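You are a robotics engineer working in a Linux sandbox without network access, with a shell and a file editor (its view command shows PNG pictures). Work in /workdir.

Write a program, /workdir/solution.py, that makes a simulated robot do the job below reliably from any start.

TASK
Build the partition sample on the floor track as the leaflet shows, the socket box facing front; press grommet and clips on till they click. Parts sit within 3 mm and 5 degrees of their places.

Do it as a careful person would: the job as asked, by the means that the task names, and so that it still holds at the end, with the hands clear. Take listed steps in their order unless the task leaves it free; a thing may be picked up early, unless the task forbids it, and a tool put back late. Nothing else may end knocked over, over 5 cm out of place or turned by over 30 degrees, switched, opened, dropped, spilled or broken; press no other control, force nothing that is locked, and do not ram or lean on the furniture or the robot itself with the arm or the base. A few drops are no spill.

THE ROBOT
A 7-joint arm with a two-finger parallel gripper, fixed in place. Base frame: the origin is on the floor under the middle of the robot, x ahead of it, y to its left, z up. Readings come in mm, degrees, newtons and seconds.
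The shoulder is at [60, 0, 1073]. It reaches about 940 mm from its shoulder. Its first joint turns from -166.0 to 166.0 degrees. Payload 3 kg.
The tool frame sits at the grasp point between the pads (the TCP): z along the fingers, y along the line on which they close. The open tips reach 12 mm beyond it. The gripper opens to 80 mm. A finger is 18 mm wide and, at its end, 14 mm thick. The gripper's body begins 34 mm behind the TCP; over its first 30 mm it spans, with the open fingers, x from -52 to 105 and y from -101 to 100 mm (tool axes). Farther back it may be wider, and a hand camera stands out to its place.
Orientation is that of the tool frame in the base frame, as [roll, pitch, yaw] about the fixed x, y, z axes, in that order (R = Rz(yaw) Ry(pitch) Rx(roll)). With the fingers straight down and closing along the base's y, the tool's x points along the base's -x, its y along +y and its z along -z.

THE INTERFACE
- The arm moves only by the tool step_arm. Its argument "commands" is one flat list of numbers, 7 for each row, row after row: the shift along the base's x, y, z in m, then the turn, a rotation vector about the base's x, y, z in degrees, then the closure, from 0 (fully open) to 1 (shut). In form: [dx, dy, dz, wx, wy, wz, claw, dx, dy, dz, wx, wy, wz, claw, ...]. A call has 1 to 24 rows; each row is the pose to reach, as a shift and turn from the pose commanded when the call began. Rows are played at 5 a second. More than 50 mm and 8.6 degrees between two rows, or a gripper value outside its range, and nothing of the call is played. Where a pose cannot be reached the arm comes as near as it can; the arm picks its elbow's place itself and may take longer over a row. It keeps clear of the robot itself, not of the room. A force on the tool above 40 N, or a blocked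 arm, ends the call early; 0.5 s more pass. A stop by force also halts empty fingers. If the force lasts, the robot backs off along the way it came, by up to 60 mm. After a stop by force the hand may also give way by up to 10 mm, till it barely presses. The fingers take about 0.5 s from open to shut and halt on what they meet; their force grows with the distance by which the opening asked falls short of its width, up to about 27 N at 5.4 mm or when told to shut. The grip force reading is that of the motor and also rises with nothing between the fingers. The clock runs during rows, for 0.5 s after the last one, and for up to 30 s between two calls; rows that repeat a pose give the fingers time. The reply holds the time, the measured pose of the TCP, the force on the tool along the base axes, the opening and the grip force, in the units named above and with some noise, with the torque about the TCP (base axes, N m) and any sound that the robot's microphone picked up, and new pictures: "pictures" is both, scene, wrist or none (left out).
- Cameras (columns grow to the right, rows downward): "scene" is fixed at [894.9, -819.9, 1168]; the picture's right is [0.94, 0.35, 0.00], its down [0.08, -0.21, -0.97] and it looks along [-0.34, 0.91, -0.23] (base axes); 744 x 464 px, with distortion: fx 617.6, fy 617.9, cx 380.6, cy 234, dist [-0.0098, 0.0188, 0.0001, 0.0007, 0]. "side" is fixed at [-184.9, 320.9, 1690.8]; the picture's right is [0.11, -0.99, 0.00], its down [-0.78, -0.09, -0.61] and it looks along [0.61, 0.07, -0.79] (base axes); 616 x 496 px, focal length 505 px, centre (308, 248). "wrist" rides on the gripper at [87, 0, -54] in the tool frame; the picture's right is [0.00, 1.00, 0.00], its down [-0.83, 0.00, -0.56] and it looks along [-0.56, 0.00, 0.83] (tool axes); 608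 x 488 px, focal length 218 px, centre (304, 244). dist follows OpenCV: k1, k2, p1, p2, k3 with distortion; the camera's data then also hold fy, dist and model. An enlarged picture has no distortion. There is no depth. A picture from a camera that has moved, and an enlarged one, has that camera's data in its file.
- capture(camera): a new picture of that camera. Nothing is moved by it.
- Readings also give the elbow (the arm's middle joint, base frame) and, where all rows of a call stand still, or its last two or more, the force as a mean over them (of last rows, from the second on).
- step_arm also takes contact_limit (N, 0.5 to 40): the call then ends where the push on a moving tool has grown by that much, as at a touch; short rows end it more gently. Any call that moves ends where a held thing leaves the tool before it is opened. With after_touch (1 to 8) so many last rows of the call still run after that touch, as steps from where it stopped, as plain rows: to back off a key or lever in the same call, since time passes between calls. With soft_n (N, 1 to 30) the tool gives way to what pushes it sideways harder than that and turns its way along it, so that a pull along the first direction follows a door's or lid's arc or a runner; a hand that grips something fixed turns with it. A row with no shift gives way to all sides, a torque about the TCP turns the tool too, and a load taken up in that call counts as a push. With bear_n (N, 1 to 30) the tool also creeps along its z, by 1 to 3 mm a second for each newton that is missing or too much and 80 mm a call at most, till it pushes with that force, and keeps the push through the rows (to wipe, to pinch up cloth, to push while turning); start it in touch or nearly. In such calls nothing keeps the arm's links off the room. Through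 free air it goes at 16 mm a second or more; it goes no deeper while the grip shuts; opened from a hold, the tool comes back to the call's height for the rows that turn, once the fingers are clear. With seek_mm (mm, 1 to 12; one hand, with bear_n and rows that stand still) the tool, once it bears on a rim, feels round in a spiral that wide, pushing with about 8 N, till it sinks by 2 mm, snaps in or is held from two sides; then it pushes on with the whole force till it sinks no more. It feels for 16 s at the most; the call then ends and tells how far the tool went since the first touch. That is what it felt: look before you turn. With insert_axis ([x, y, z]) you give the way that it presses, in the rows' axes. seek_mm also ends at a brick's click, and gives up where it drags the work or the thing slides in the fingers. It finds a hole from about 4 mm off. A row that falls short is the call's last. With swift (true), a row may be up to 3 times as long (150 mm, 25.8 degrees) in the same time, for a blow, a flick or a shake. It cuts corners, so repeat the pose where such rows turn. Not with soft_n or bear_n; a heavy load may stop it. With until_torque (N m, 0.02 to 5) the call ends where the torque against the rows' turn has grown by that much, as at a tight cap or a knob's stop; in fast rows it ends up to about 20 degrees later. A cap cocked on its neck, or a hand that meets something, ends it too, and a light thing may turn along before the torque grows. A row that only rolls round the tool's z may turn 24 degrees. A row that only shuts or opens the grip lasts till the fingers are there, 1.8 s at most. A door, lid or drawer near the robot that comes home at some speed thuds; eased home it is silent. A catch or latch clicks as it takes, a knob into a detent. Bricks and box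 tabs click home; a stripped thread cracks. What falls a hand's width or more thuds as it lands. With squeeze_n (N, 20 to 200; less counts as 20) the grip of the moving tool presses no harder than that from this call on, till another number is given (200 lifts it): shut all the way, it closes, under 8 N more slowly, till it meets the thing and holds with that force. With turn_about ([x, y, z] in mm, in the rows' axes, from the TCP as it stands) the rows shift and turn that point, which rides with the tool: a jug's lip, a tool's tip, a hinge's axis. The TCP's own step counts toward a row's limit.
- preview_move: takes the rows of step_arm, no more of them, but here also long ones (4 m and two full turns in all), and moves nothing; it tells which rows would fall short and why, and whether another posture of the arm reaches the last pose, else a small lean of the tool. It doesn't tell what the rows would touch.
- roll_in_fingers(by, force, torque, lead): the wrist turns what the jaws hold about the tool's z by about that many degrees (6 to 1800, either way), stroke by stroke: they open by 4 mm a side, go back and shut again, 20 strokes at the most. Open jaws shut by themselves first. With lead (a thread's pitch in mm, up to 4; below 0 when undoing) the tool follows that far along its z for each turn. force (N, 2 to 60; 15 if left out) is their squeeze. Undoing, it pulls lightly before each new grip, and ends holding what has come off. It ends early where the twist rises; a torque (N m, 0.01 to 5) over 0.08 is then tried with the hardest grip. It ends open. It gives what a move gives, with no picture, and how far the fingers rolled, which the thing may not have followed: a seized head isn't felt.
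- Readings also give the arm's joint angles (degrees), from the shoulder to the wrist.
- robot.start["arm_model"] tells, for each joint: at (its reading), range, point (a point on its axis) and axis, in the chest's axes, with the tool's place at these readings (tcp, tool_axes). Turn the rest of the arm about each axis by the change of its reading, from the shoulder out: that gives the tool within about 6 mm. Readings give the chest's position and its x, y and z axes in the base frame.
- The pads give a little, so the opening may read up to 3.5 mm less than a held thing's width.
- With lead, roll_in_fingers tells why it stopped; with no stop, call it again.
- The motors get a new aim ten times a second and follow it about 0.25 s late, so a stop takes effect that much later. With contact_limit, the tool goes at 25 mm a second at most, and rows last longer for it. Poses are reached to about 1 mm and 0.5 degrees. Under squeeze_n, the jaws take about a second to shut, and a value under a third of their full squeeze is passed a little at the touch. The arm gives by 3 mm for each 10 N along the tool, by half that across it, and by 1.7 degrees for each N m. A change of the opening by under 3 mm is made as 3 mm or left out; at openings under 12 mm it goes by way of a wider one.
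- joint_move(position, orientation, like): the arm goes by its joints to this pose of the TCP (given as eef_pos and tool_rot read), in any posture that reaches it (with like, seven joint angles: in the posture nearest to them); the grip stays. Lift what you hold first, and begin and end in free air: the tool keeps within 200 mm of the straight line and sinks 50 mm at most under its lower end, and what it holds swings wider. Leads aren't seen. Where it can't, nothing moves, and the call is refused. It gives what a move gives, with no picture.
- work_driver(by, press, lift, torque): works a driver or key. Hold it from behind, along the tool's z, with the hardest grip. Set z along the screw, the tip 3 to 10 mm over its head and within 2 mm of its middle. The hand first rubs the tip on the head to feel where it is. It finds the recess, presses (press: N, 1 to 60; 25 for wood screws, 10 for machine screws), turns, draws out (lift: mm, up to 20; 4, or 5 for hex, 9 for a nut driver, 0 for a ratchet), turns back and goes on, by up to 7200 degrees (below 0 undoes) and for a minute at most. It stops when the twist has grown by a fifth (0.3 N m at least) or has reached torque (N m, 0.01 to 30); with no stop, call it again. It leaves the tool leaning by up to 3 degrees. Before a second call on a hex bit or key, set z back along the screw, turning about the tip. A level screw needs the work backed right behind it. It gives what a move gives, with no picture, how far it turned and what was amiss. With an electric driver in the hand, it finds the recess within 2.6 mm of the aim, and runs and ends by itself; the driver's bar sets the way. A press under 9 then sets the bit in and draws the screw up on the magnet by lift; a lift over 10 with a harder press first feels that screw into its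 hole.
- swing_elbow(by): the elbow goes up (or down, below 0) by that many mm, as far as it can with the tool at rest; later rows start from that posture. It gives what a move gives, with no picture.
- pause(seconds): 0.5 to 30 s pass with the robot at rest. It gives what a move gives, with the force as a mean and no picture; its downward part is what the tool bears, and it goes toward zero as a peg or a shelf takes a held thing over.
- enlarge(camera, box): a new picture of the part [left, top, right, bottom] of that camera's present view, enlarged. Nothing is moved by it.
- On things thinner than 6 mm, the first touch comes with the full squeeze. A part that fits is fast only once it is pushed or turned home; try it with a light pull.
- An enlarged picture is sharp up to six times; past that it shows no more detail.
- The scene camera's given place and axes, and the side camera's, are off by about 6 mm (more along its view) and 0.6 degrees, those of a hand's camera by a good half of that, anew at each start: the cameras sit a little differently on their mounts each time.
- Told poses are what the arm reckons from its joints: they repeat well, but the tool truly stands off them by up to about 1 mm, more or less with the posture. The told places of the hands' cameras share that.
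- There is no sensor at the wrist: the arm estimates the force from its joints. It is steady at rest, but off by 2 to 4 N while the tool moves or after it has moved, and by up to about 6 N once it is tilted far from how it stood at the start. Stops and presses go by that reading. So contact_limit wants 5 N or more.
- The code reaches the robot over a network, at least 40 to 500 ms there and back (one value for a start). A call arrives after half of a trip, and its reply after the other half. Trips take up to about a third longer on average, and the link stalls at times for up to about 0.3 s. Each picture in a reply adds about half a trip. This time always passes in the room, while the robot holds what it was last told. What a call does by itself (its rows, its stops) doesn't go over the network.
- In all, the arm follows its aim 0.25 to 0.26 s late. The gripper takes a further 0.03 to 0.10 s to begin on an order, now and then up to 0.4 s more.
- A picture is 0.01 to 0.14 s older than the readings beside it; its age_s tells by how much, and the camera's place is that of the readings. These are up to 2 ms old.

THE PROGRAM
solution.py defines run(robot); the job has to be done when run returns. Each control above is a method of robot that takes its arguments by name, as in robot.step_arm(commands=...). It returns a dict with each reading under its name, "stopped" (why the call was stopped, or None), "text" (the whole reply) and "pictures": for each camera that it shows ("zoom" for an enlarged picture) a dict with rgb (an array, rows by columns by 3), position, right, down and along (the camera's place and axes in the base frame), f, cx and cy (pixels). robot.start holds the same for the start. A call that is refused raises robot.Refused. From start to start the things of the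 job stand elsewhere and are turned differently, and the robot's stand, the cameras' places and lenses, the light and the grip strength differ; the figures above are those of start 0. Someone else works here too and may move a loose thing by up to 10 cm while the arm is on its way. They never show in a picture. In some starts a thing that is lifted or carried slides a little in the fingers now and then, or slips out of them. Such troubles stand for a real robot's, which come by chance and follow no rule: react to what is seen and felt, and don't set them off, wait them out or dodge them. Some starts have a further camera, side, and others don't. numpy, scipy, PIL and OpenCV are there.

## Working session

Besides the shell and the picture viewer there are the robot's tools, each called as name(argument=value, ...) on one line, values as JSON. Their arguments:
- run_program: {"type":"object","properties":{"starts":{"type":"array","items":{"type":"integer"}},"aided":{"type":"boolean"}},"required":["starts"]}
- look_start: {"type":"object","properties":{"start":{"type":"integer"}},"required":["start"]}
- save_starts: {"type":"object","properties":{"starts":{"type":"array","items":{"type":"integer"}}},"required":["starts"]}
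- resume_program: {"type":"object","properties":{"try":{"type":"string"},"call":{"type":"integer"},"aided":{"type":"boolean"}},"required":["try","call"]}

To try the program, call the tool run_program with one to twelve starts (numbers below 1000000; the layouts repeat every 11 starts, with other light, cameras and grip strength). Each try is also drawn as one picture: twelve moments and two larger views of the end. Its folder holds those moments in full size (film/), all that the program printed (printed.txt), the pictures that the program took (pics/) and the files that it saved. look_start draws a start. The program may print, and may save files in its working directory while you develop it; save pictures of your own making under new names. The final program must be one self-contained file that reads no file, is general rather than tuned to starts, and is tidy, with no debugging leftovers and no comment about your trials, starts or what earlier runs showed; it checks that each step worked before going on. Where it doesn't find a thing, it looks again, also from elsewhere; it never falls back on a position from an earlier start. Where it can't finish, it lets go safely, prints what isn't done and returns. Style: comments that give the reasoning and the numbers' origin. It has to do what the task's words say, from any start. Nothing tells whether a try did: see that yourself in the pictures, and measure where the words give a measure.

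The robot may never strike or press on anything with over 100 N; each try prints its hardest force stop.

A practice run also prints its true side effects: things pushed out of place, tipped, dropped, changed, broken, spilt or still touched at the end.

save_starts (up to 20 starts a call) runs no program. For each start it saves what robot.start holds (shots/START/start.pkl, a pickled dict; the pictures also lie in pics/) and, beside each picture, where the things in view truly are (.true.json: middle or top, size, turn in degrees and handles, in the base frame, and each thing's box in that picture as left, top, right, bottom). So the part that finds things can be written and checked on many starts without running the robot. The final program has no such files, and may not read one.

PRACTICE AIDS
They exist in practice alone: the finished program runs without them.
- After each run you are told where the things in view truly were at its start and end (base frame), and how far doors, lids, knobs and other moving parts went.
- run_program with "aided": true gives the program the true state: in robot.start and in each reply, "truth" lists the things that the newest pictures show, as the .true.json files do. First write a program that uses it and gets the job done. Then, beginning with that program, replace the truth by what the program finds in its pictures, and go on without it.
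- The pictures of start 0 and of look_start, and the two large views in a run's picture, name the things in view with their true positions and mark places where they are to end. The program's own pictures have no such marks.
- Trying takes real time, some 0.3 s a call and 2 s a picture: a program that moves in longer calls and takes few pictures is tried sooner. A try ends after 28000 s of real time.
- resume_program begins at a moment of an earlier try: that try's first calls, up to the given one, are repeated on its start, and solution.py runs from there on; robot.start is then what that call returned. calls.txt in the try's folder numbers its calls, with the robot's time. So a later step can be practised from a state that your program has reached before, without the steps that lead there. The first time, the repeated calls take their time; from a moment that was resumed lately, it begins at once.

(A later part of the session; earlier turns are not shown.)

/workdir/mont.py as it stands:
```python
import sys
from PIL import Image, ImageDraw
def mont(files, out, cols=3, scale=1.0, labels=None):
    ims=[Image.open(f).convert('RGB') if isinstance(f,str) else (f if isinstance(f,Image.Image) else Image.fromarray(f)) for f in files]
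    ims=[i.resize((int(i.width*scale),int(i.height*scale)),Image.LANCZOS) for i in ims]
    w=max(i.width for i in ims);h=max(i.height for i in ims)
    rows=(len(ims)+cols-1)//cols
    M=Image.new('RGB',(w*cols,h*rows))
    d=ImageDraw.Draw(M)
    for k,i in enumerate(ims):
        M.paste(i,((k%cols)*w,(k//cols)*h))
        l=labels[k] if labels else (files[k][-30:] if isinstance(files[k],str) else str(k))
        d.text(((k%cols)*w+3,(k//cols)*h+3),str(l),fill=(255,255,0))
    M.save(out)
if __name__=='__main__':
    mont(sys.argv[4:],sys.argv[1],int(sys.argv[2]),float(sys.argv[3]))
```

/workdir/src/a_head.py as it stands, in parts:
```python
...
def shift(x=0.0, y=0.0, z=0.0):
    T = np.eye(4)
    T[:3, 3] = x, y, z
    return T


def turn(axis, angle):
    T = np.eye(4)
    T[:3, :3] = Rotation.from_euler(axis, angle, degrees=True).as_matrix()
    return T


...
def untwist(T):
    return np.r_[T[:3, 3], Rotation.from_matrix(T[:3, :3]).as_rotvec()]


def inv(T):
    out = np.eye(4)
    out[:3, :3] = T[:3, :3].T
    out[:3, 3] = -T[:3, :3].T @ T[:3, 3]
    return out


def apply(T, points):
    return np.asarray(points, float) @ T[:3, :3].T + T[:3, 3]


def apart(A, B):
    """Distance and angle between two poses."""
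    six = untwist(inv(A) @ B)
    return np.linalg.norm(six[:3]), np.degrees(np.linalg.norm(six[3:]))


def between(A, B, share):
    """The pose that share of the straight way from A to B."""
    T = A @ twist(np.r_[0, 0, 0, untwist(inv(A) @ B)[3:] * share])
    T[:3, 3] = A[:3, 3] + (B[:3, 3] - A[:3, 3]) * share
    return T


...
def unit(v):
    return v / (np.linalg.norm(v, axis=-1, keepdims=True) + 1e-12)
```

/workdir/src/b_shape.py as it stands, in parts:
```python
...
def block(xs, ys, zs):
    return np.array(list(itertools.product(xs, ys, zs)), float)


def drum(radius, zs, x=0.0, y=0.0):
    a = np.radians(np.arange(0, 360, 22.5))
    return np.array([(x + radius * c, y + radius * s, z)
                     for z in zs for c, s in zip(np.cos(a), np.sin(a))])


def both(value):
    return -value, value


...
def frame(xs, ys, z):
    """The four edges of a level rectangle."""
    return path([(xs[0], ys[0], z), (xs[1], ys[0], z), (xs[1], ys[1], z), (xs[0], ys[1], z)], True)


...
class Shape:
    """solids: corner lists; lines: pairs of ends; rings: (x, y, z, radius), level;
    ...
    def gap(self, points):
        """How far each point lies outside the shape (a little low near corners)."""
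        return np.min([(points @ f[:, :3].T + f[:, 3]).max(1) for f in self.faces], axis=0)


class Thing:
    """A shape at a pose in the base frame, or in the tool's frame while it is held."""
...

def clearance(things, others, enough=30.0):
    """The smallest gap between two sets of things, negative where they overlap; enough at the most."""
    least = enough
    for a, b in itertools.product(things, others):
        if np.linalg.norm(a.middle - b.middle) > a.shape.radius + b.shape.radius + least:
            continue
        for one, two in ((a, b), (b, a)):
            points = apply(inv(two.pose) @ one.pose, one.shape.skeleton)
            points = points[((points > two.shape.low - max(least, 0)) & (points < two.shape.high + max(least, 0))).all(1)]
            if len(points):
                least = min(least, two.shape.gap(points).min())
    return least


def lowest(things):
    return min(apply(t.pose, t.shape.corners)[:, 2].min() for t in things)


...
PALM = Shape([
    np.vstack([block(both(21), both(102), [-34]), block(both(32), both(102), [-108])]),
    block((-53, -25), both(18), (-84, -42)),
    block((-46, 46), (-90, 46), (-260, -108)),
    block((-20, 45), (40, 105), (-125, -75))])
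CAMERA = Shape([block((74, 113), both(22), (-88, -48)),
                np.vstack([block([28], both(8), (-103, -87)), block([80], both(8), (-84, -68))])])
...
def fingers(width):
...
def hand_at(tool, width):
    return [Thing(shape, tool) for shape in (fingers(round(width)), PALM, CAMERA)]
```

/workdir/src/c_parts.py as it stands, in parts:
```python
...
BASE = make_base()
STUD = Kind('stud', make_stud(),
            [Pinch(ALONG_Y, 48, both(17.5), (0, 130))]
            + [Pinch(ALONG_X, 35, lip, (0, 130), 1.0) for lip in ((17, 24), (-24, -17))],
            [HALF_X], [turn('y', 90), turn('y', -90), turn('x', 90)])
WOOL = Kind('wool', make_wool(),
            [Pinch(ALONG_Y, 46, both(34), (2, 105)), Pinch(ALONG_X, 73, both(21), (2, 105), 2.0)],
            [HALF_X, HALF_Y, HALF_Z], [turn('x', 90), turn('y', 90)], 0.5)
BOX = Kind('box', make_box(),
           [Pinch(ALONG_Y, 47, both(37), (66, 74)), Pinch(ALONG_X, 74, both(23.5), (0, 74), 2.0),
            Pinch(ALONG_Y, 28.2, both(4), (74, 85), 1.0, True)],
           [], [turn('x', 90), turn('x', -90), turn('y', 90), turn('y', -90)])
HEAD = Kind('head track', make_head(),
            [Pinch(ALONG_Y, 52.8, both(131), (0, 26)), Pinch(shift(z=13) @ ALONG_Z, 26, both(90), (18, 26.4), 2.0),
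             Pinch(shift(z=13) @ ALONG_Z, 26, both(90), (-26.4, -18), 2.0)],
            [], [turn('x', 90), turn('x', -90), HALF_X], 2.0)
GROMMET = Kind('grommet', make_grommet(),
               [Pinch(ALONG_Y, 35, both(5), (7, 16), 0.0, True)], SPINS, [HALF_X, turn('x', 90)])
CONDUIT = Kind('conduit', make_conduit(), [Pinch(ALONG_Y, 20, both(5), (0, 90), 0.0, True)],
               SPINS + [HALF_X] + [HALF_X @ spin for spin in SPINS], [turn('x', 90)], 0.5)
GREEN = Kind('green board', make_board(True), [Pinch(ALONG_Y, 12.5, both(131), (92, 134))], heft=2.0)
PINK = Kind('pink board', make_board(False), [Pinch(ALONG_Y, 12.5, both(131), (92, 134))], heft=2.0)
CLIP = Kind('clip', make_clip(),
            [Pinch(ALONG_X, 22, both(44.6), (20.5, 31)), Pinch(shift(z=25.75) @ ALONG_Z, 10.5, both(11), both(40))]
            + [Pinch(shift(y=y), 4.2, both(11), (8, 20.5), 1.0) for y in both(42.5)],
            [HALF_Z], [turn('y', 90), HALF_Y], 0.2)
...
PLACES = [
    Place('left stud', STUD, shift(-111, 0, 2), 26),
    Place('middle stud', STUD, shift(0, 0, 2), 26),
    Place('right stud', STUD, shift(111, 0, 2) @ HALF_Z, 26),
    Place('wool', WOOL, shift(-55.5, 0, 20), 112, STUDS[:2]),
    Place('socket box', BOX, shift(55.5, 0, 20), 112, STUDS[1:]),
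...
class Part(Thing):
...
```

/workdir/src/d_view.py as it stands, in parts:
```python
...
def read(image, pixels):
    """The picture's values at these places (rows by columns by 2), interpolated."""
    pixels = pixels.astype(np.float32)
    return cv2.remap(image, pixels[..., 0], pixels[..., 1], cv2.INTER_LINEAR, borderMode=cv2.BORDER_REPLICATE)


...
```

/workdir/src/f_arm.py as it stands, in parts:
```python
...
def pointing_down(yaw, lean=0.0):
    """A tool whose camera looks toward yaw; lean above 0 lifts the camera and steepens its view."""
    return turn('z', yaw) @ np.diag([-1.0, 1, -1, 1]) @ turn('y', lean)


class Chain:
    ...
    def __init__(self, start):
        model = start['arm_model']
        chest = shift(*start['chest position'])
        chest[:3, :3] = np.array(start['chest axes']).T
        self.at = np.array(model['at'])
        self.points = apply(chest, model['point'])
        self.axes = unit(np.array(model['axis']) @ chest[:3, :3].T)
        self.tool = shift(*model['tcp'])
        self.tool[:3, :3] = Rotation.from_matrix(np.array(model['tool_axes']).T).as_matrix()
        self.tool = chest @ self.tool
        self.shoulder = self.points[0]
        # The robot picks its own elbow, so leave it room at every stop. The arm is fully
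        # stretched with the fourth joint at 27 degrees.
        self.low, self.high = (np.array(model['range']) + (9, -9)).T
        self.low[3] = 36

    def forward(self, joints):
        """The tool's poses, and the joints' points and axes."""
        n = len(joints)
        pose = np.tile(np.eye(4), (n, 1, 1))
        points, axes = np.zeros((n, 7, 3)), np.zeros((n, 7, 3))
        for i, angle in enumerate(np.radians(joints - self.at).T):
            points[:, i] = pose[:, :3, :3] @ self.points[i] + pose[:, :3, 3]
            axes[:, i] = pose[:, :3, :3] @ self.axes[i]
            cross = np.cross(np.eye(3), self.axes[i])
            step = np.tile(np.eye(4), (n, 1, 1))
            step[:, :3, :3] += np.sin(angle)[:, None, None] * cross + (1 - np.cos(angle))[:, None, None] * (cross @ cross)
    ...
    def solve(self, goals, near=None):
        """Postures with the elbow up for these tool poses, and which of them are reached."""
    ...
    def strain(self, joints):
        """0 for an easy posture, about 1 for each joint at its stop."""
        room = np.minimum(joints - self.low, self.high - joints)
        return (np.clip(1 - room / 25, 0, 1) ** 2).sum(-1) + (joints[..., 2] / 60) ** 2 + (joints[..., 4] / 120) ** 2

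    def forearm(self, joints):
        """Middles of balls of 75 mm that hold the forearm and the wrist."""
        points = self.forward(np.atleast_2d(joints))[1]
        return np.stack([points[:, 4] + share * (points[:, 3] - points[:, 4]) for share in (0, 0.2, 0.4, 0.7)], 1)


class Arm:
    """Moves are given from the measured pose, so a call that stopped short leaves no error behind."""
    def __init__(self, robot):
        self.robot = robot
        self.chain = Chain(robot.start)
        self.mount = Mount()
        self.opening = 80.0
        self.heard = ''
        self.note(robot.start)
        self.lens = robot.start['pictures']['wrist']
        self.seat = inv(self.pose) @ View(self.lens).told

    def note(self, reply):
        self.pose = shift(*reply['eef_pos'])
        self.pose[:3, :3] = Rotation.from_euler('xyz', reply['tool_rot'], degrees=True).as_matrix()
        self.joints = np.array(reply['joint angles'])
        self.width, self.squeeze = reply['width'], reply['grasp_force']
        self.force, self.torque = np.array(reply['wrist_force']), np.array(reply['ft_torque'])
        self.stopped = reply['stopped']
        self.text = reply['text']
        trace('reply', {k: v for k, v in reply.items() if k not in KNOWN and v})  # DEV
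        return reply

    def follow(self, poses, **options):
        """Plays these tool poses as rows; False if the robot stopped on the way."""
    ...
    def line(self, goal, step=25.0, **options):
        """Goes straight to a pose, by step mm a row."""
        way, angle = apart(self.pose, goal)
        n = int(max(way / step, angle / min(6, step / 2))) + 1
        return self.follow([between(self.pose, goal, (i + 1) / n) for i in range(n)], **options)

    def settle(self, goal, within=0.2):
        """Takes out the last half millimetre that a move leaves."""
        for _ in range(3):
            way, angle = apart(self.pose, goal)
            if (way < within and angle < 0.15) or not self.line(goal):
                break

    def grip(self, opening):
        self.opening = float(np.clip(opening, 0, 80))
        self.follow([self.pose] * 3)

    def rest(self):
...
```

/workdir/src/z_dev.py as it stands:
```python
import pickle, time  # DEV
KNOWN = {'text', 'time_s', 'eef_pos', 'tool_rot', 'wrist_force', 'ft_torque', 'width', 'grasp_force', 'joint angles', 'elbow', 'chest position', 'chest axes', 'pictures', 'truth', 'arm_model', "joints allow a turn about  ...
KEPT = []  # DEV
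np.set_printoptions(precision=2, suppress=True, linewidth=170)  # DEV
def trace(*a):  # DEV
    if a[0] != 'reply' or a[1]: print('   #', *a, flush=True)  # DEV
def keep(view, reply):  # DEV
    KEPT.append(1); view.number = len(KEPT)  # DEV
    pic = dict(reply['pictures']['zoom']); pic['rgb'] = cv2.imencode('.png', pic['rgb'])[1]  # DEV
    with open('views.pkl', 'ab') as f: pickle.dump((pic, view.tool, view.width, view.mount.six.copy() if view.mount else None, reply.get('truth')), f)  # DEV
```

View /workdir/v/a.png

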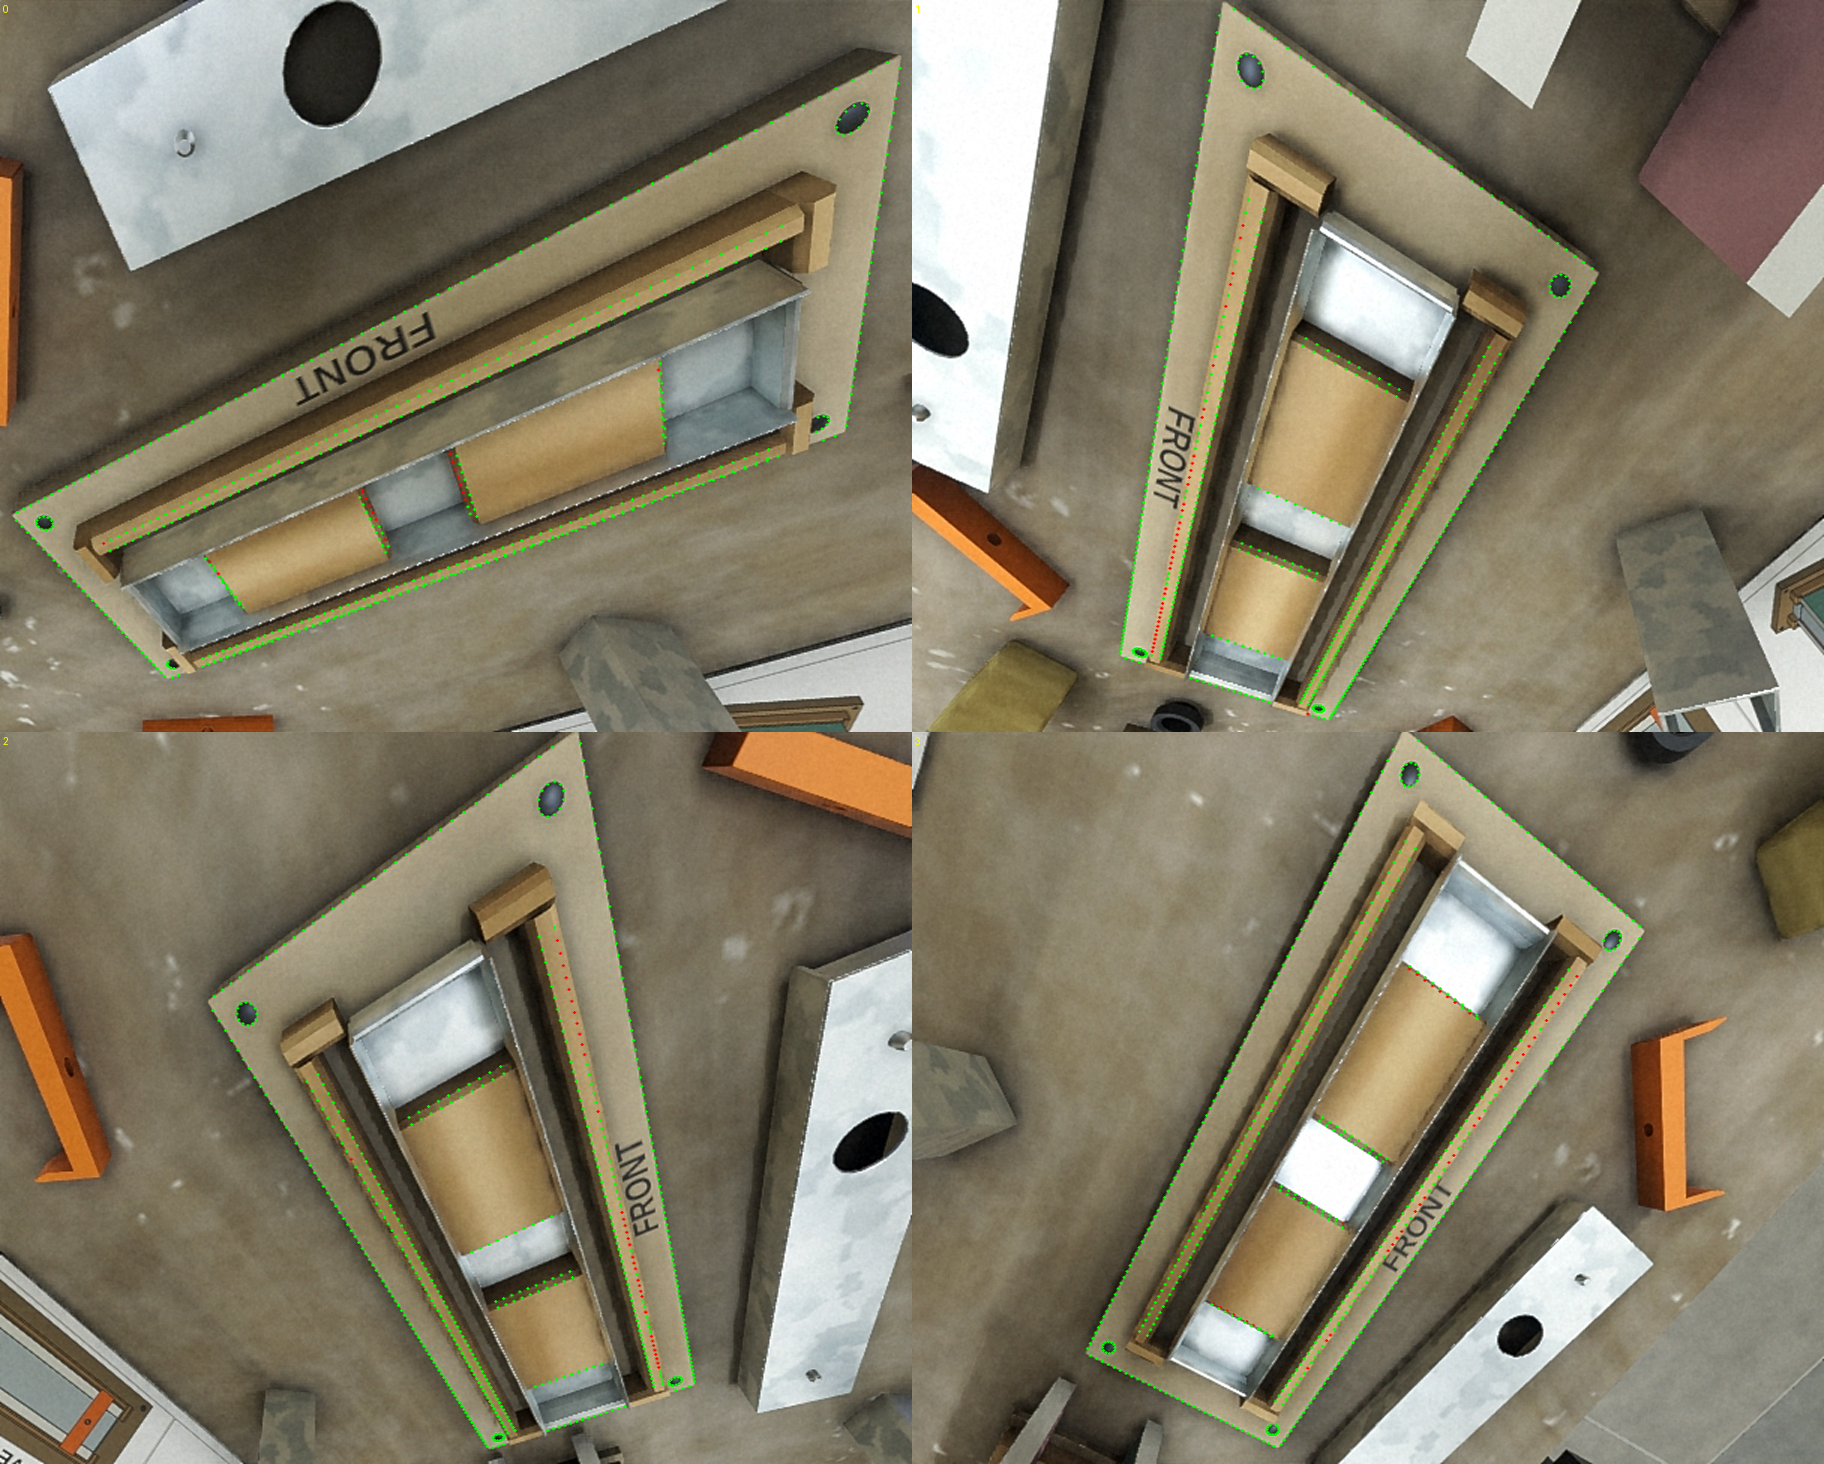

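```bash
cd /workdir; python3 - <<'EOF'
import re
s=open('src/f_arm.py').read()
s=s.replace("""        self.low[3] = 36

""","""        self.low[3] = 36
        wrist = apply(inv(self.tool), self.points[4])
        self.wrist_aside, self.wrist_back = np.hypot(*wrist[:2]), -wrist[2]
        self.span = np.linalg.norm(self.forward(self.low[None])[1][0, 4] - self.shoulder)

    def may_reach(self, poses):
        \"\"\"A quick test that sorts out tool poses whose wrist lies beyond the stretched arm.\"\"\"
        to = self.shoulder - poses[:, :3, 3] + self.wrist_back * poses[:, :3, 2]
        along = (to * poses[:, :3, 2]).sum(1)
        return np.hypot(np.linalg.norm(np.cross(to, poses[:, :3, 2]), axis=1) - self.wrist_aside, along) < self.span

""")
s=s.replace("""        self.text = reply['text']
""","""        self.text = reply['text']
        self.clicks += 'click' in self.text
""")
s=s.replace("        self.heard = ''\n","        self.clicks = 0\n")
s=s.replace("""        return self.follow([between(self.pose, goal, (i + 1) / n) for i in range(n)], **options)
""","""        return self.follow([between(self.pose, goal, (i + 1) / n) for i in range(n)], **options)

    def feel(self, goal, step=4.0, limit=8.0):
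        \"\"\"Goes straight to a pose unless it touches something. The force reading wanders by 4 N.\"\"\"
        return self.line(goal, step, contact_limit=limit)

    def lift_elbow(self):
        \"\"\"The robot lets its elbow sink sideways as the wrist turns, which costs reach.\"\"\"
        if abs(self.joints[2]) > 12:
            before = self.joints  # DEV
            self.note(self.robot.swing_elbow(by=200))
            trace('elbow', before, '->', self.joints)  # DEV
""")
s=s.replace("""        n = int(max(way / step, angle / min(6, step / 2))) + 1""","""        n = int(max(way / step, angle / min(6, step))) + 1""")
open('src/f_arm.py','w').write(s)

s=open('src/b_shape.py').read()
s=s.replace('''def clearance(things, others, enough=30.0):
    """The smallest gap between two sets of things, negative where they overlap; enough at the most."""
    least = enough
    for a, b in itertools.product(things, others):
''','''def clearance(things, others, enough=30.0):
    """The smallest gap between two sets of things, negative where they overlap; enough at the most."""
    least = enough
    for a, b in itertools.product(things, others):
        if least < 0:
            break
''')
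s=s.replace("points = points[((points > two.shape.low - max(least, 0)) & (points < two.shape.high + max(least, 0))).all(1)]",
"points = points[((points > two.shape.low - least) & (points < two.shape.high + least)).all(1)]")
open('src/b_shape.py','w').write(s)
EOF
cat > src/g_moves.py <<'EOF'
# ---------------------------------------------------------------------------
# Moving about the bench without touching anything.
# ---------------------------------------------------------------------------

BENCH = 740.0            # the bench top's height; the fit of the floor track refines it
TALLEST = 142.0          # no loose thing stands higher over the bench than a board in its rack
# The robot's own column, and the mast on the back corner of its stand.
STAND = Thing(Shape([drum(105, (740, 1170), 60, 0), drum(30, (740, 1800), -165, 170)]), np.eye(4))


class Trouble(Exception):
    """A step that didn't work out; the job looks again and goes on from what it sees."""


def straight(start, end, step):
    n = int(apart(start, end)[0] / step) + 1
    return [between(start, end, (i + 1) / n) for i in range(n)]


class Mover:
    """Knows what stands on the bench and takes the hand, and what it holds, round it."""

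    def __init__(self, robot):
        self.arm = Arm(robot)
        self.chain = self.arm.chain
        self.bench = BENCH
        self.fixtures = []       # the floor track, the leaflet, the stands
        self.parts = []
        self.held = None

    def things(self, but=()):
        return [t for t in self.fixtures + self.parts if t is not self.held and t not in but]

    def moving(self, tool):
        """The hand and its load with the tool at this pose."""
        return hand_at(tool, self.arm.width) + ([Thing(self.held.shape, tool @ self.held.pose)] if self.held else [])

    def arm_room(self, joints, things):
        """The gap between the forearm and these things or the bench."""
        balls = self.chain.forearm(joints).reshape(-1, 3)
        gaps = [t.shape.gap(apply(inv(t.pose), balls)).min() for t in things]
        return min(gaps + [balls[:, 2].min() - self.bench]) - 75

    def room(self, poses, joints, enough=25.0):
        """The smallest gap along a way. Loose things may have been moved since they were
        seen, so all that moves should also stay over the tallest of them."""
        things = self.things()
        least = min(enough, self.arm_room(joints, things))
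        for pose in poses:
            moving = self.moving(pose)
            least = min(clearance(moving, things + [STAND], least), max(lowest(moving) - self.bench - TALLEST + 15, 8))
        return least

    def sweep(self, start, end, joints, end_joints):
        """Tool poses along which the joints turn evenly; that way the wrist unwinds as it must."""
        poses = self.chain.forward(np.linspace(joints, end_joints, 100))[0]
        # Rows of 32 mm or 7 degrees at most, shorter at both ends so that the load isn't jerked.
        steps = [max(way / 32, angle / 7, 1e-6) for way, angle in map(apart, poses[:-1], poses[1:])]
        done = np.r_[0, np.cumsum(steps)]
        n = int(done[-1]) + 3
        pace = np.minimum(1, np.minimum(np.arange(1, n + 1), np.arange(n, 0, -1)) / 3)
        shares = np.interp(np.cumsum(pace) / pace.sum() * done[-1], done, np.linspace(0, 1, 100))
        joints = joints + np.outer(shares, end_joints - joints)
        # The model is a millimetre off; blend that out so that both ends are exact.
        first, last = inv(poses[0]) @ start, inv(poses[-1]) @ end
        poses = self.chain.forward(joints)[0]
        return [pose @ between(first, last, share) for pose, share in zip(poses, shares)], joints

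    def raised(self, pose, height, near=None):
        """A pose over the given one at which all that moves is this high over the bench, and its
        posture. It is drawn toward the robot, or away from it, if the arm needs that."""
        inward = unit((self.chain.shoulder - pose[:3, 3]) * (1, 1, 0))
        rise = max(0, self.bench + height - lowest(self.moving(pose)))
        poses = [shift(*inward * way) @ shift(z=rise) @ pose for way in (0, 15, 30, 60, 120, 200, -40)]
        joints, reached = self.chain.solve(poses, near)
        for i in np.flatnonzero(reached):
            return poses[i], joints[i]
        return None

    def way(self, goal, joints, height):
        """Straight up to a height, across, and straight down: the room that it leaves and its three legs."""
        arm = self.arm
        start = self.raised(arm.pose, height, arm.joints) if height else (arm.pose, arm.joints)
        end = self.raised(goal, height) if height else (goal, joints)
        if not start or not end:
            return -1, None
        up, down = straight(arm.pose, start[0], 20), straight(end[0], goal, 20)
        across, postures = self.sweep(start[0], end[0], start[1], end[1])
        things = self.things() + [STAND]
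        if height and min(clearance(self.moving(pose), things, 2) for pose in up + down[:-1]) < 0:
            return -1, None
        return self.room(across, postures), (up, across, down)

    def travel(self, goal):
        """Takes the tool to a pose in free air by the lowest way that is clear."""
        arm = self.arm
        joints, reached = self.chain.solve([goal])
        if not reached[0]:
            raise Trouble('a pose is out of reach')
        best = -1, None
        for height in (0, 165, 215, 290, 370):
            room, legs = self.way(goal, joints[0], height)
            if room > best[0] + 2:
                best = room, legs
            if room >= 24:
                break
        if best[0] < 3:
            raise Trouble('there is no clear way')
        up, across, down = best[1]
        done = arm.follow(up + across)
        if done:
            arm.lift_elbow()
            done = len(down) == 1 and apart(arm.pose, goal)[0] < 1.5 or arm.follow(down)
        trace('travel', len(up), len(across), len(down), 'room %.0f' % best[0], arm.joints)  # DEV
        if not done or apart(arm.pose, goal)[0] > 5:
            raise Trouble('the arm stopped on its way: %s' % (arm.stopped or 'out of reach'))

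    def facing(self, target, yaw, lean, distance):
        """The tool pose that has target 14 degrees above the picture's middle, well clear of the fingers."""
        pose = pointing_down(yaw, lean)
        return shift(*target - apply(pose @ self.arm.seat, distance * unit(np.array([0, -0.25, 1])))) @ pose

    def turn_to(self, target, yaw, lean, distance):
        """Brings the camera to face target, as near to this yaw and lean as is easy; False if it can't."""
        tries = np.array(list(itertools.product(range(-180, 180, 15), range(-30, 41, 10), (1, 1.3))))
        poses = [self.facing(target, yaw + turned, leant, distance * farther) for turned, leant, farther in tries]
        joints, reached = self.chain.solve(poses)
        cost = np.abs(tries[:, 0]) / 45 + np.abs(tries[:, 1] - lean) / 12 + 4 * tries[:, 2] + self.chain.strain(joints)
        for i in np.argsort(cost):
            if reached[i] and self.room([poses[i]], joints[i]) >= 24:
                self.travel(poses[i])
                self.arm.rest()
                return True
        return False


EOF
cat > src/h_grasp.py <<'EOF'
# ---------------------------------------------------------------------------
# Choosing a grasp that suits both where a part is and where it is to go.
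# ---------------------------------------------------------------------------

SPARE = 16.0             # the fingers come down this much wider than the part
LET_GO = 7.0             # and open by this much to let go of it
# The hand's underside for a part between the fingers: from x, to x, and its z, with 3 mm to spare.
UNDERSIDE = (-24, 24, -31), (-56, -22, -39), (71, 116, -45), (-49, 49, -105)

Grasps = collections.namedtuple('Grasps', 'pose width depth touch size cost')
Plan = collections.namedtuple('Plan', 'cost grasp width depth goal')


def pinch_grasps(shape, pinch, axes):
    """Slides the pads over a pinch's faces, from every direction."""
    cell = max(0.75, np.sqrt(np.ptp(pinch.xs) * np.ptp(pinch.zs)) / 45)
    xs, zs = (np.linspace(*span, 2 * int(np.ptp(span) / cell) + 1)[1::2] for span in (pinch.xs, pinch.zs))
    face = block(xs, [0], zs)
    cell_area = np.ptp(pinch.xs) * np.ptp(pinch.zs) / len(face)
    for lean, flip in itertools.product(range(0, 360, 10 if pinch.round else 5), (0, 180)):
        tool = pointing_down(flip, lean)
        seen, body = apply(inv(tool), face), apply(inv(axes @ tool), shape.skeleton)
        beside = body[(np.abs(body[:, 1]) > pinch.width / 2 + 1) & (np.abs(body[:, 1]) < pinch.width / 2 + 34)]
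        low, high = seen[:, 0].min(), seen[:, 0].max()
        for x in np.linspace(low, high, 2 * (3 if pinch.round else 9) + 1)[1:-1]:
            strip = seen[np.abs(seen[:, 0] - x) < 9]
            deepest = min([beside[np.abs(beside[:, 0] - x) < 9.8, 2].min(initial=np.inf) - 13]
                          + [body[(body[:, 0] > x + a) & (body[:, 0] < x + b), 2].min(initial=np.inf) - z
                             for a, b, z in UNDERSIDE])
            for depth in (7, 9.5, 12, 16, 22):
                z = strip[:, 2].min() - cell / 2 + depth - 12
                under = strip[np.abs(strip[:, 2] - z - 3) < 9]
                if z > deepest or len(under) * cell_area < 45:
                    continue
                touch = under.mean(0)
                size = np.linalg.norm(under - touch, axis=1).mean()
                # Prefer much of the pad in touch, about its middle, and a reserve for sliding.
                cost = pinch.cost + 120 / (len(under) * cell_area) + 8 / depth + (abs(touch[0] - x) / 4) ** 2
                yield axes @ tool @ shift(x, 0, z), pinch.width, depth, apply(axes @ tool, touch), size, cost


@functools.lru_cache(maxsize=None)
def grasps_of(kind):
    """All the ways to pinch a kind of part, in its own frame."""
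    found = [grasp for pinch in kind.pinches for spin in (range(0, 180, 15) if pinch.round else [0])
             for grasp in pinch_grasps(kind.shape, pinch, turn('z', spin) @ pinch.axes)]
    return Grasps(*map(np.array, zip(*found)))


class Planner(Mover):

    def on_bench(self, kind, turned, x=0.0, y=0.0):
        """The pose of a part so turned that lies on the bench with its middle at x, y."""
        pose = turned @ shift(*-kind.shape.middle)
        return shift(x, y, self.bench - apply(pose, kind.shape.corners)[:, 2].min()) @ pose

    def awkwardness(self, kind, pose):
        """For each grasp, how bad it is with the part at this pose; inf if the hand would meet the bench."""
        grasps = grasps_of(kind)
        up = pose[2] @ grasps.pose                  # the tool's axes' heights, and its own
        tilt = np.degrees(np.arccos(np.clip(-up[:, 2], -1, 1)))
        body = (up[:, :3] @ np.vstack([PALM.corners, CAMERA.corners]).T).min(1)
        tips = 12 * up[:, 2] - 9 * np.abs(up[:, 0]) - (grasps.width / 2 + SPARE / 2 + 14) * np.abs(up[:, 1])
        spare = up[:, 3] - self.bench + np.minimum(body - 1.5, tips)
        lever = np.linalg.norm(np.cross(grasps.touch - kind.shape.middle, pose[2, :3]), axis=1)
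        cost = (tilt / 25) ** 2 + 0.2 * kind.heft * lever / grasps.size + np.maximum(0, 4 - spare) / 4
        return np.where((tilt < 62) & (spare > 1.5), cost, np.inf)

    def hand_cost(self, tool, width, ways, things):
        """What it costs that the hand passes near things as it comes to tool by these offsets."""
        least = 10.0
        for pose in [tool] + ways:
            least = clearance(hand_at(pose, width), things, least)
            if least < 1:
                return np.inf
        return 3 / least

    def plan(self, part, goals, entry=10.0):
        """The best grasp for bringing part to one of the goals from entry mm above it, or None."""
        grasps = grasps_of(part.kind)
        things = self.things([part]) + [STAND]
        picks = part.pose @ grasps.pose
        first = grasps.cost + self.awkwardness(part.kind, part.pose)
        first[~self.chain.may_reach(picks)] = np.inf
        options = []
        for g, goal in enumerate(goals):
            cost = first + 1.5 * self.awkwardness(part.kind, goal)
            cost[~self.chain.may_reach(goal @ grasps.pose)] = np.inf
            options += [(cost[i], i, g) for i in np.argsort(cost)[:4000] if cost[i] < np.inf]
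        options.sort()
        known = {}

        def passing(tool, width, depth, rise):
            key = tool.round(1).tobytes(), width
            if key not in known:
                back = tool @ shift(z=-depth - 14)
                ways = [back, between(tool, back, 0.5)] + [shift(z=z) @ tool for z in range(20, int(rise), 20)]
                known[key] = self.hand_cost(tool, width, ways + [shift(z=z) @ back for z in (30, 60, 90)], things)
            return known[key]

        best = None
        for at in range(0, min(len(options), 6000), 150):
            batch = options[at:at + 150]
            if best and batch[0][0] + 0.6 > best.cost or best and at > 1200:
                break
            poses = []
            for _, i, g in batch:
                put = goals[g] @ grasps.pose[i]
                poses += [picks[i], shift(z=35) @ picks[i], put, shift(z=entry + 30) @ put]
            joints, reached = self.chain.solve(poses)
            for n, (cost, i, g) in enumerate(batch):
                own = slice(4 * n, 4 * n + 4)
                cost += 0.4 * self.chain.strain(joints[own]).sum()
                if not reached[own].all() or best and cost + 0.6 > best.cost:
                    continue
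                width, depth = grasps.width[i], grasps.depth[i]
                cost += passing(poses[4 * n + 2], width + LET_GO, depth, entry)
                if cost < np.inf:
                    cost += passing(picks[i], min(80, width + SPARE), depth, 45)
                if cost < (best.cost if best else np.inf) and self.arm_room(joints[own], things[:-1]) > 15:
                    best = Plan(cost, grasps.pose[i], width, depth, goals[g])
        return best

    def spots(self, part, around):
        """Free places on the bench, the roomiest and handiest first. The bench is known
        to lie under all that is inside the outline of the points around."""
        outline = ConvexHull(around[:, :2]).equations
        low, high = around.min(0), around.max(0)
        grid = block(np.arange(low[0], high[0], 20), np.arange(low[1], high[1], 20), [self.bench + 10])
        inside = -(grid[:, :2] @ outline[:, :2].T + outline[:, 2]).max(1)
        room = np.min([t.shape.gap(apply(inv(t.pose), grid)) for t in self.things([part])], axis=0)
        reach = np.linalg.norm((grid - self.chain.shoulder)[:, :2], axis=1)
        worth = np.minimum(room, 190) - 0.3 * np.abs(reach - 540) - np.maximum(0, part.shape.radius + 20 - inside)
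        worth[(room < part.shape.radius + 12) | (inside < 0.6 * part.shape.radius)] = -np.inf
        found = []
        for i in np.argsort(-worth):
            if worth[i] > -np.inf and all(np.linalg.norm(grid[i, :2] - other) > 70 for other in found):
                found.append(grid[i, :2])
        return found[:4]

    def stages(self, kind, goals):
        """The ways in which a part can lie on the bench: how many carries each is from the goals, the
        turn, and the turns from which it can be let go. A clip rocks onto its legs from a lean of
        25 degrees (its middle of mass is 24 mm over feet 22 mm long), so 12 are safe."""
        rests = {}
        for rest, twin in itertools.product(kind.rests, kind.twins):
            rests.setdefault(tuple((rest @ twin)[2, :3].round(2) + 0.0), rest @ twin)
        leans = [np.eye(4)] + [turn(axis, a) for axis in 'xy' for a in both(12) if kind in (CLIP, GROMMET)]
        left = [(rest, [lean @ rest for lean in leans]) for rest in rests.values()]
        useful = np.any([self.awkwardness(kind, goal) < np.inf for goal in goals], axis=0)
        found = []
        for carries in (1, 2, 3):
            next_to = [stage for stage in left
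                       if (useful & (self.awkwardness(kind, self.on_bench(kind, stage[0])) < np.inf)).any()]
            left = [stage for stage in left if not any(stage is other for other in next_to)]
            for rest, releases in next_to:
                found.append((carries, rest, releases))
                for release in releases:
                    useful = useful | (self.awkwardness(kind, self.on_bench(kind, release)) < np.inf)
        return found

    def detour(self, part, goals, entry, around, most=3):
        """The first carry of a way that sets part down and takes it anew: its plan and where it will lie."""
        kind = part.kind
        spots = self.spots(part, around)
        for (carries, rest, releases), spot in itertools.product(self.stages(kind, goals), spots):
            yaws = [turn('z', yaw) for yaw in range(0, 360, 30)]
            while carries <= most and len(yaws) > 8:
                stops = [self.on_bench(kind, yaw @ release, *spot) for yaw in yaws for release in releases]
                plan = self.plan(part, stops)
                if not plan:
                    break
                yaw = yaws.pop([stop is plan.goal for stop in stops].index(True) // len(releases))
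                was, part.pose = part.pose, self.on_bench(kind, yaw @ rest, *spot)
                goes_on = self.plan(part, goals, entry) if carries == 1 else self.detour(
                    part, goals, entry, around, carries - 1)
                lies, part.pose = part.pose, was
                if goes_on:
                    return plan, lies
        return None


EOF
cat >> src/z_dev.py <<'EOF'
def truth_parts(truth):  # DEV
    K = {'steel': STUD, 'wool': WOOL, 'blue': BOX, 'head': HEAD, 'white': CONDUIT, 'green': GREEN, 'pink': PINK, 'black': GROMMET, 'orange': CLIP}  # DEV
    out = []  # DEV
    for t in truth:  # DEV
        k = K[t['name'].split()[0]]; P = shift(*t['centre'][:2], t['foot_top_z'][0] - 0.5) @ turn('z', t['yaw'])  # DEV
        if k is CLIP and t['tilt'] > 45: P = P @ shift(z=11) @ turn('y', 90) @ shift(0, 0, -15.5)  # DEV
        out.append(Part(k, P))  # DEV
    return out  # DEV
def six(T): return untwist(T) * [1, 1, 1, 57.3, 57.3, 57.3]  # DEV
EOF
cat >> dev.py <<'EOF'
import json
class FakeRobot:
    def __init__(s,n): s.start=pickle.load(open(f'/workdir/shots/{n}/start.pkl','rb'))
def shot_truth(n):
    tr={}
    for f in glob.glob(f'/workdir/shots/{n}/pics/*.true.json'):
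        for t in json.load(open(f))['things']: tr[(t['name'],tuple(t['centre']))]=t
    return list(tr.values())
EOF
cat > t3.py <<'EOF'
from dev import *
for k in (STUD,WOOL,BOX,HEAD,GROMMET,CONDUIT,GREEN,PINK,CLIP):
    t=time.time(); g=grasps_of(k); print(k.name,len(g.pose),'%.1fs'%(time.time()-t))
def describe(part,plan):
    a=part.pose@plan.grasp; b=plan.goal@plan.grasp
    return 'cost %.1f w %.0f d %.0f at %s tilt %.0f/%.0f camz %.2f r %.0f'%(plan.cost,plan.width,plan.depth,plan.grasp[:3,3].round(1),np.degrees(np.arccos(-a[2,2]*.999999)),np.degrees(np.arccos(-b[2,2]*.999999)),a[2,0],np.hypot(a[0,3]-60,a[1,3]))
for n in map(int,sys.argv[1:]):
    m=Planner(FakeRobot(n)); m.bench=739.5
    m.parts=truth_parts(shot_truth(n))
    g=[p for p in m.parts if p.kind is GREEN][0]
    B=g.pose@shift(325,-8,10)
    c=[p for p in m.parts if p.kind is CONDUIT][0]
    m.fixtures=[Thing(BASE,B),Thing(Shape([np.vstack([block((-140,285),(205,400),[-18]),block((-140,285),(335,345),[250])])]),B),Thing(Shape([block(both(90),(-25,90),(-8,24))]),g.pose),Thing(Shape([block(both(29),both(29),(-8,18))]),c.pose)]
    around=np.array([p.middle for p in m.parts]+list(apply(B,BASE.corners)))
    print('=== start',n,len(m.parts),'base r %.0f'%np.hypot(B[0,3]-60,B[1,3]))
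    loose=list(m.parts)
    for place in PLACES:
        t=time.time()
        goals=[B@shift(z=place.loose)@place.pose@tw for tw in place.kind.twins]
        cands=[p for p in loose if p.kind is place.kind]
        if not cands: print(place.name,'MISSING'); continue
        for it in range(4):
            plans=[(m.plan(p,goals,place.entry),p) for p in cands]
            plans=[x for x in plans if x[0]]
            if plans:
                plan,p=min(plans,key=lambda x:x[0].cost)
                print('%-12s'%place.name,describe(p,plan),'%.1fs'%(time.time()-t)); break
            p=cands[0]
            d=m.detour(p,goals,place.entry,around)
            if not d: print(place.name,'NO WAY',np.hypot(p.pose[0,3]-60,p.pose[1,3]),'%.1fs'%(time.time()-t)); break
            print('   detour   ',describe(p,d[0]),apply(inv(B),d[1][:3,3]).round(),'%.1fs'%(time.time()-t)); p.pose=d[1]
        p.pose=B@place.pose; loose.remove(p)
EOF
timeout 550 python3 t3.py 0 2
```

```text
(no output)
```

```bash
cd /workdir; timeout 280 python3 -u t3.py 0; echo rc $?
```

```text
stud 19184 1.2s
wool 20060 0.9s
box 18080 1.3s
head track 11924 1.0s
grommet 21600 0.9s
conduit 16176 1.0s
green board 4818 0.3s
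pink board 4818 0.3s
clip 19894 1.5s
=== start 0 12 base r 540
left stud    cost 1.4 w 48 d 22 at [  0.   0. 120.] tilt 0/0 camz 0.00 r 528 0.5s
middle stud  cost 1.4 w 48 d 22 at [  0.   0. 120.] tilt 0/0 camz 0.00 r 765 0.4s
right stud   cost 1.4 w 48 d 22 at [  0.   0. 120.] tilt 0/0 camz 0.00 r 777 0.2s
wool         cost 1.3 w 46 d 22 at [ 0.  0. 95.] tilt 0/0 camz 0.00 r 778 0.2s
socket box   cost 2.4 w 47 d 10 at [ 0.   0.  76.5] tilt 0/0 camz 0.00 r 642 0.3s
head track   cost 2.1 w 53 d 22 at [ 0. -0. 16.] tilt 0/0 camz 0.00 r 427 0.4s
rc 124
```

```bash
cd /workdir; sed -i 's/^    loose=list(m.parts)/    loose=list(m.parts)\n    import faulthandler; faulthandler.dump_traceback_later(25,exit=True)/' t3.py; timeout 280 python3 -u t3.py 0 2>&1 | tail -20; sed -i '/faulthandler/d' t3.py
```

```text
head track 11924 0.9s
grommet 21600 0.8s
conduit 16176 0.9s
green board 4818 0.3s
pink board 4818 0.3s
clip 19894 1.4s
=== start 0 12 base r 540
left stud    cost 1.4 w 48 d 22 at [  0.   0. 120.] tilt 0/0 camz 0.00 r 528 0.5s
middle stud  cost 1.4 w 48 d 22 at [  0.   0. 120.] tilt 0/0 camz 0.00 r 765 0.3s
right stud   cost 1.4 w 48 d 22 at [  0.   0. 120.] tilt 0/0 camz 0.00 r 777 0.2s
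wool         cost 1.3 w 46 d 22 at [ 0.  0. 95.] tilt 0/0 camz 0.00 r 778 0.2s
socket box   cost 2.4 w 47 d 10 at [ 0.   0.  76.5] tilt 0/0 camz 0.00 r 642 0.3s
head track   cost 2.1 w 53 d 22 at [ 0. -0. 16.] tilt 0/0 camz 0.00 r 427 0.3s
Timeout (0:00:25)!
Thread 0x00007f7a26f45780 (most recent call first):
  File "/workdir/src/h_grasp.py", line 62 in awkwardness
  File "/workdir/src/h_grasp.py", line 87 in plan
  File "/workdir/src/h_grasp.py", line 170 in detour
  File "/workdir/t3.py", line 30 in <module>
```

```bash
cd /workdir; python3 - <<'EOF'
s=open('src/h_grasp.py').read()
a=s.index("    def hand_cost("); b=s.index("    def spots(")
s=s[:a]+'''    def rated(self, kind, poses):
        """The awkwardness of every grasp at each of these poses, inf where it is out of reach."""
        grasps, known = grasps_of(kind), {}
        for pose in poses:
            if pose[2].round(2).tobytes() not in known:
                known[pose[2].round(2).tobytes()] = self.awkwardness(kind, pose)
        return np.array([np.where(self.chain.may_reach(pose @ grasps.pose), known[pose[2].round(2).tobytes()], np.inf)
                         for pose in poses])

    def best_tool(self, tools, costs, width, depth, rise, things):
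        """Of these tool poses, the one that the hand can best come to, leave, and rise from
        by rise mm: its cost and its number."""
        tried = np.flatnonzero(costs < np.inf)
        if not any(clearance(hand_at(tools[k], width), things, 1) >= 1 for k in tried):
            return np.inf, None
        joints, reached = self.chain.solve(np.vstack([tools[tried], shift(z=rise) @ tools[tried]]))
        joints = joints.reshape(2, -1, 7)
        costs = np.where(reached.reshape(2, -1).all(0), costs[tried] + 0.4 * self.chain.strain(joints).sum(0), np.inf)
        best = np.inf, None
        for n in np.argsort(costs):
            if costs[n] + 0.3 >= best[0]:
                break
            tool = tools[tried[n]]
            back = tool @ shift(z=-depth - STAND_OFF)
            ways = [tool, between(tool, back, 0.5)] + [shift(z=z) @ back for z in (0, 30, 60, 90)]
            least = min(10.0, self.arm_room(joints[:, n], things) - 10)
            for pose in ways + [shift(z=z) @ tool for z in range(20, int(rise), 20)]:
                least = clearance(hand_at(pose, width), things + [STAND], least)
            if least >= 1:
                best = min(best, (costs[n] + 3 / least, tried[n]), key=lambda option: option[0])
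        return best

    def plan(self, part, goals, entry=10.0):
        """The best grasp for bringing part to one of the goals from entry mm above it, or None."""
        kind, things = part.kind, self.things([part])
        grasps = grasps_of(kind)
        starts, goals = part.pose @ np.array(kind.twins), np.array(goals)
        taking, putting = self.rated(kind, starts), 1.5 * self.rated(kind, goals)
        bound = grasps.cost + taking.min(0) + putting.min(0) + 0.6
        best, found = None, 0
        for i in np.argsort(bound)[:1200]:
            if bound[i] >= (best.cost if best else np.inf) or found >= 20:
                break
            pose, width, depth = grasps.pose[i], grasps.width[i], grasps.depth[i]
            put, g = self.best_tool(goals @ pose, putting[:, i], width + LET_GO, depth, entry + 30, things)
            if g is None:
                continue
            take, s = self.best_tool(starts @ pose, taking[:, i], min(80, width + SPARE), depth, 35, things)
            found += s is not None or best is not None
            if s is not None and (not best or grasps.cost[i] + take + put < best.cost):
                twin = kind.twins[s]
                best = Plan(grasps.cost[i] + take + put, twin @ pose, width, depth, goals[g] @ inv(twin), g)
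        return best

'''+s[b:]
s=s.replace("Plan = collections.namedtuple('Plan', 'cost grasp width depth goal')","Plan = collections.namedtuple('Plan', 'cost grasp width depth goal number')")
s=s.replace("# The hand's underside for","STAND_OFF = 14.0         # the last look at a part is taken with the fingertips this far from it\n# The hand's underside for")
s=s.replace("""    found = [grasp for pinch in kind.pinches for spin in (range(0, 180, 15) if pinch.round else [0])
""","""    found = [grasp for pinch in kind.pinches for spin in (range(0, 180, 15) if pinch.round and kind is BOX else [0])
""")
s=s.replace("""                yaw = yaws.pop([stop is plan.goal for stop in stops].index(True) // len(releases))
                was, part.pose = part.pose, self.on_bench(kind, yaw @ rest, *spot)
""","""                lies = self.on_bench(kind, yaws.pop(plan.number // len(releases)) @ rest, *spot)
                lies = lies @ inv(stops[plan.number]) @ plan.goal
                was, part.pose = part.pose, lies
""")
s=s.replace("                lies, part.pose = part.pose, was\n","                part.pose = was\n")
open('src/h_grasp.py','w').write(s)
EOF
timeout 280 python3 -u t3.py 0 2>&1 | tail -22
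```

```text
stud 19184 1.1s
wool 20060 0.8s
box 18080 1.2s
head track 11924 0.9s
grommet 1800 0.1s
conduit 1348 0.1s
green board 4818 0.3s
pink board 4818 0.3s
clip 19894 1.4s
=== start 0 12 base r 540
left stud    cost 1.4 w 48 d 22 at [  0.   0. 120.] tilt 0/0 camz -0.00 r 528 0.7s
middle stud  cost 1.4 w 48 d 22 at [  0.   0. 120.] tilt 0/0 camz 0.00 r 765 0.4s
right stud   cost 1.4 w 48 d 22 at [  0.   0. 120.] tilt 0/0 camz 0.00 r 777 0.2s
wool         cost 1.3 w 46 d 22 at [ 0.  0. 95.] tilt 0/0 camz 0.00 r 778 0.3s
socket box   cost 2.4 w 47 d 10 at [ 0.   0.  76.5] tilt 0/0 camz 0.00 r 642 0.9s
head track   cost 2.1 w 53 d 22 at [ 0. -0. 16.] tilt 0/0 camz 0.00 r 427 1.0s
grommet      cost 4.7 w 35 d 7 at [ 0. -0. 21.] tilt 0/0 camz 0.00 r 453 3.0s
conduit      cost 1.6 w 20 d 22 at [-0. -0. 80.] tilt 0/0 camz 0.00 r 565 0.2s
green board  cost 2.5 w 12 d 10 at [  0.   -0.  136.5] tilt 0/0 camz 0.00 r 658 0.4s
pink board   cost 2.5 w 12 d 10 at [  0.   -0.  136.5] tilt 0/0 camz 0.00 r 712 0.4s
left clip NO WAY 370.97870469717657 0.8s
right clip NO WAY 629.7319613081652 0.8s
```

```bash
cd /workdir; cat > t4.py <<'EOF'
from dev import *
m=Planner(FakeRobot(0)); m.bench=739.5
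k=CLIP; g=grasps_of(k)
goal=shift(500,0,757.5+113.5)
for st in m.stages(k,[goal]): print(st[0],st[1][2,:3])
leg=g.width<5
a=m.awkwardness(k,m.on_bench(k,turn('y',-90)))
print((a<np.inf)[leg].sum())
for ang in (0,8,12,15,18):
  b=m.awkwardness(k,m.on_bench(k,turn('y',-ang)))
  ok=np.flatnonzero((a+b<np.inf)&leg)
  print(ang,(b<np.inf)[leg].sum(),len(ok))
  for i in ok[np.argsort((a+b+g.cost)[ok])][:4]: print('  ',g.pose[i,:3,3],g.pose[i,:3,2],g.pose[i,:3,0],g.depth[i],g.cost[i],a[i],b[i])
EOF
python3 t4.py
```

```text
1 [0. 0. 1.]
910
0 80 0
8 80 0
12 80 0
15 80 0
18 84 4
   [ 16.24 -42.5   11.52] [-0.94  0.   -0.34] [-0.34  0.    0.94] 9.5 4.7472640903588 1.1464754610803756 5.349449813107687
   [16.24 42.5  11.52] [-0.94  0.   -0.34] [-0.34  0.    0.94] 9.5 4.7472640903588 1.1464754610803756 5.349449813107687
   [ 18.59 -42.5   12.37] [-0.94  0.   -0.34] [-0.34  0.    0.94] 7.0 5.703834401439509 1.2047616751187544 5.026371282634464
   [18.59 42.5  12.37] [-0.94  0.   -0.34] [-0.34  0.    0.94] 7.0 5.703834401439509 1.2047616751187544 5.026371282634464
```

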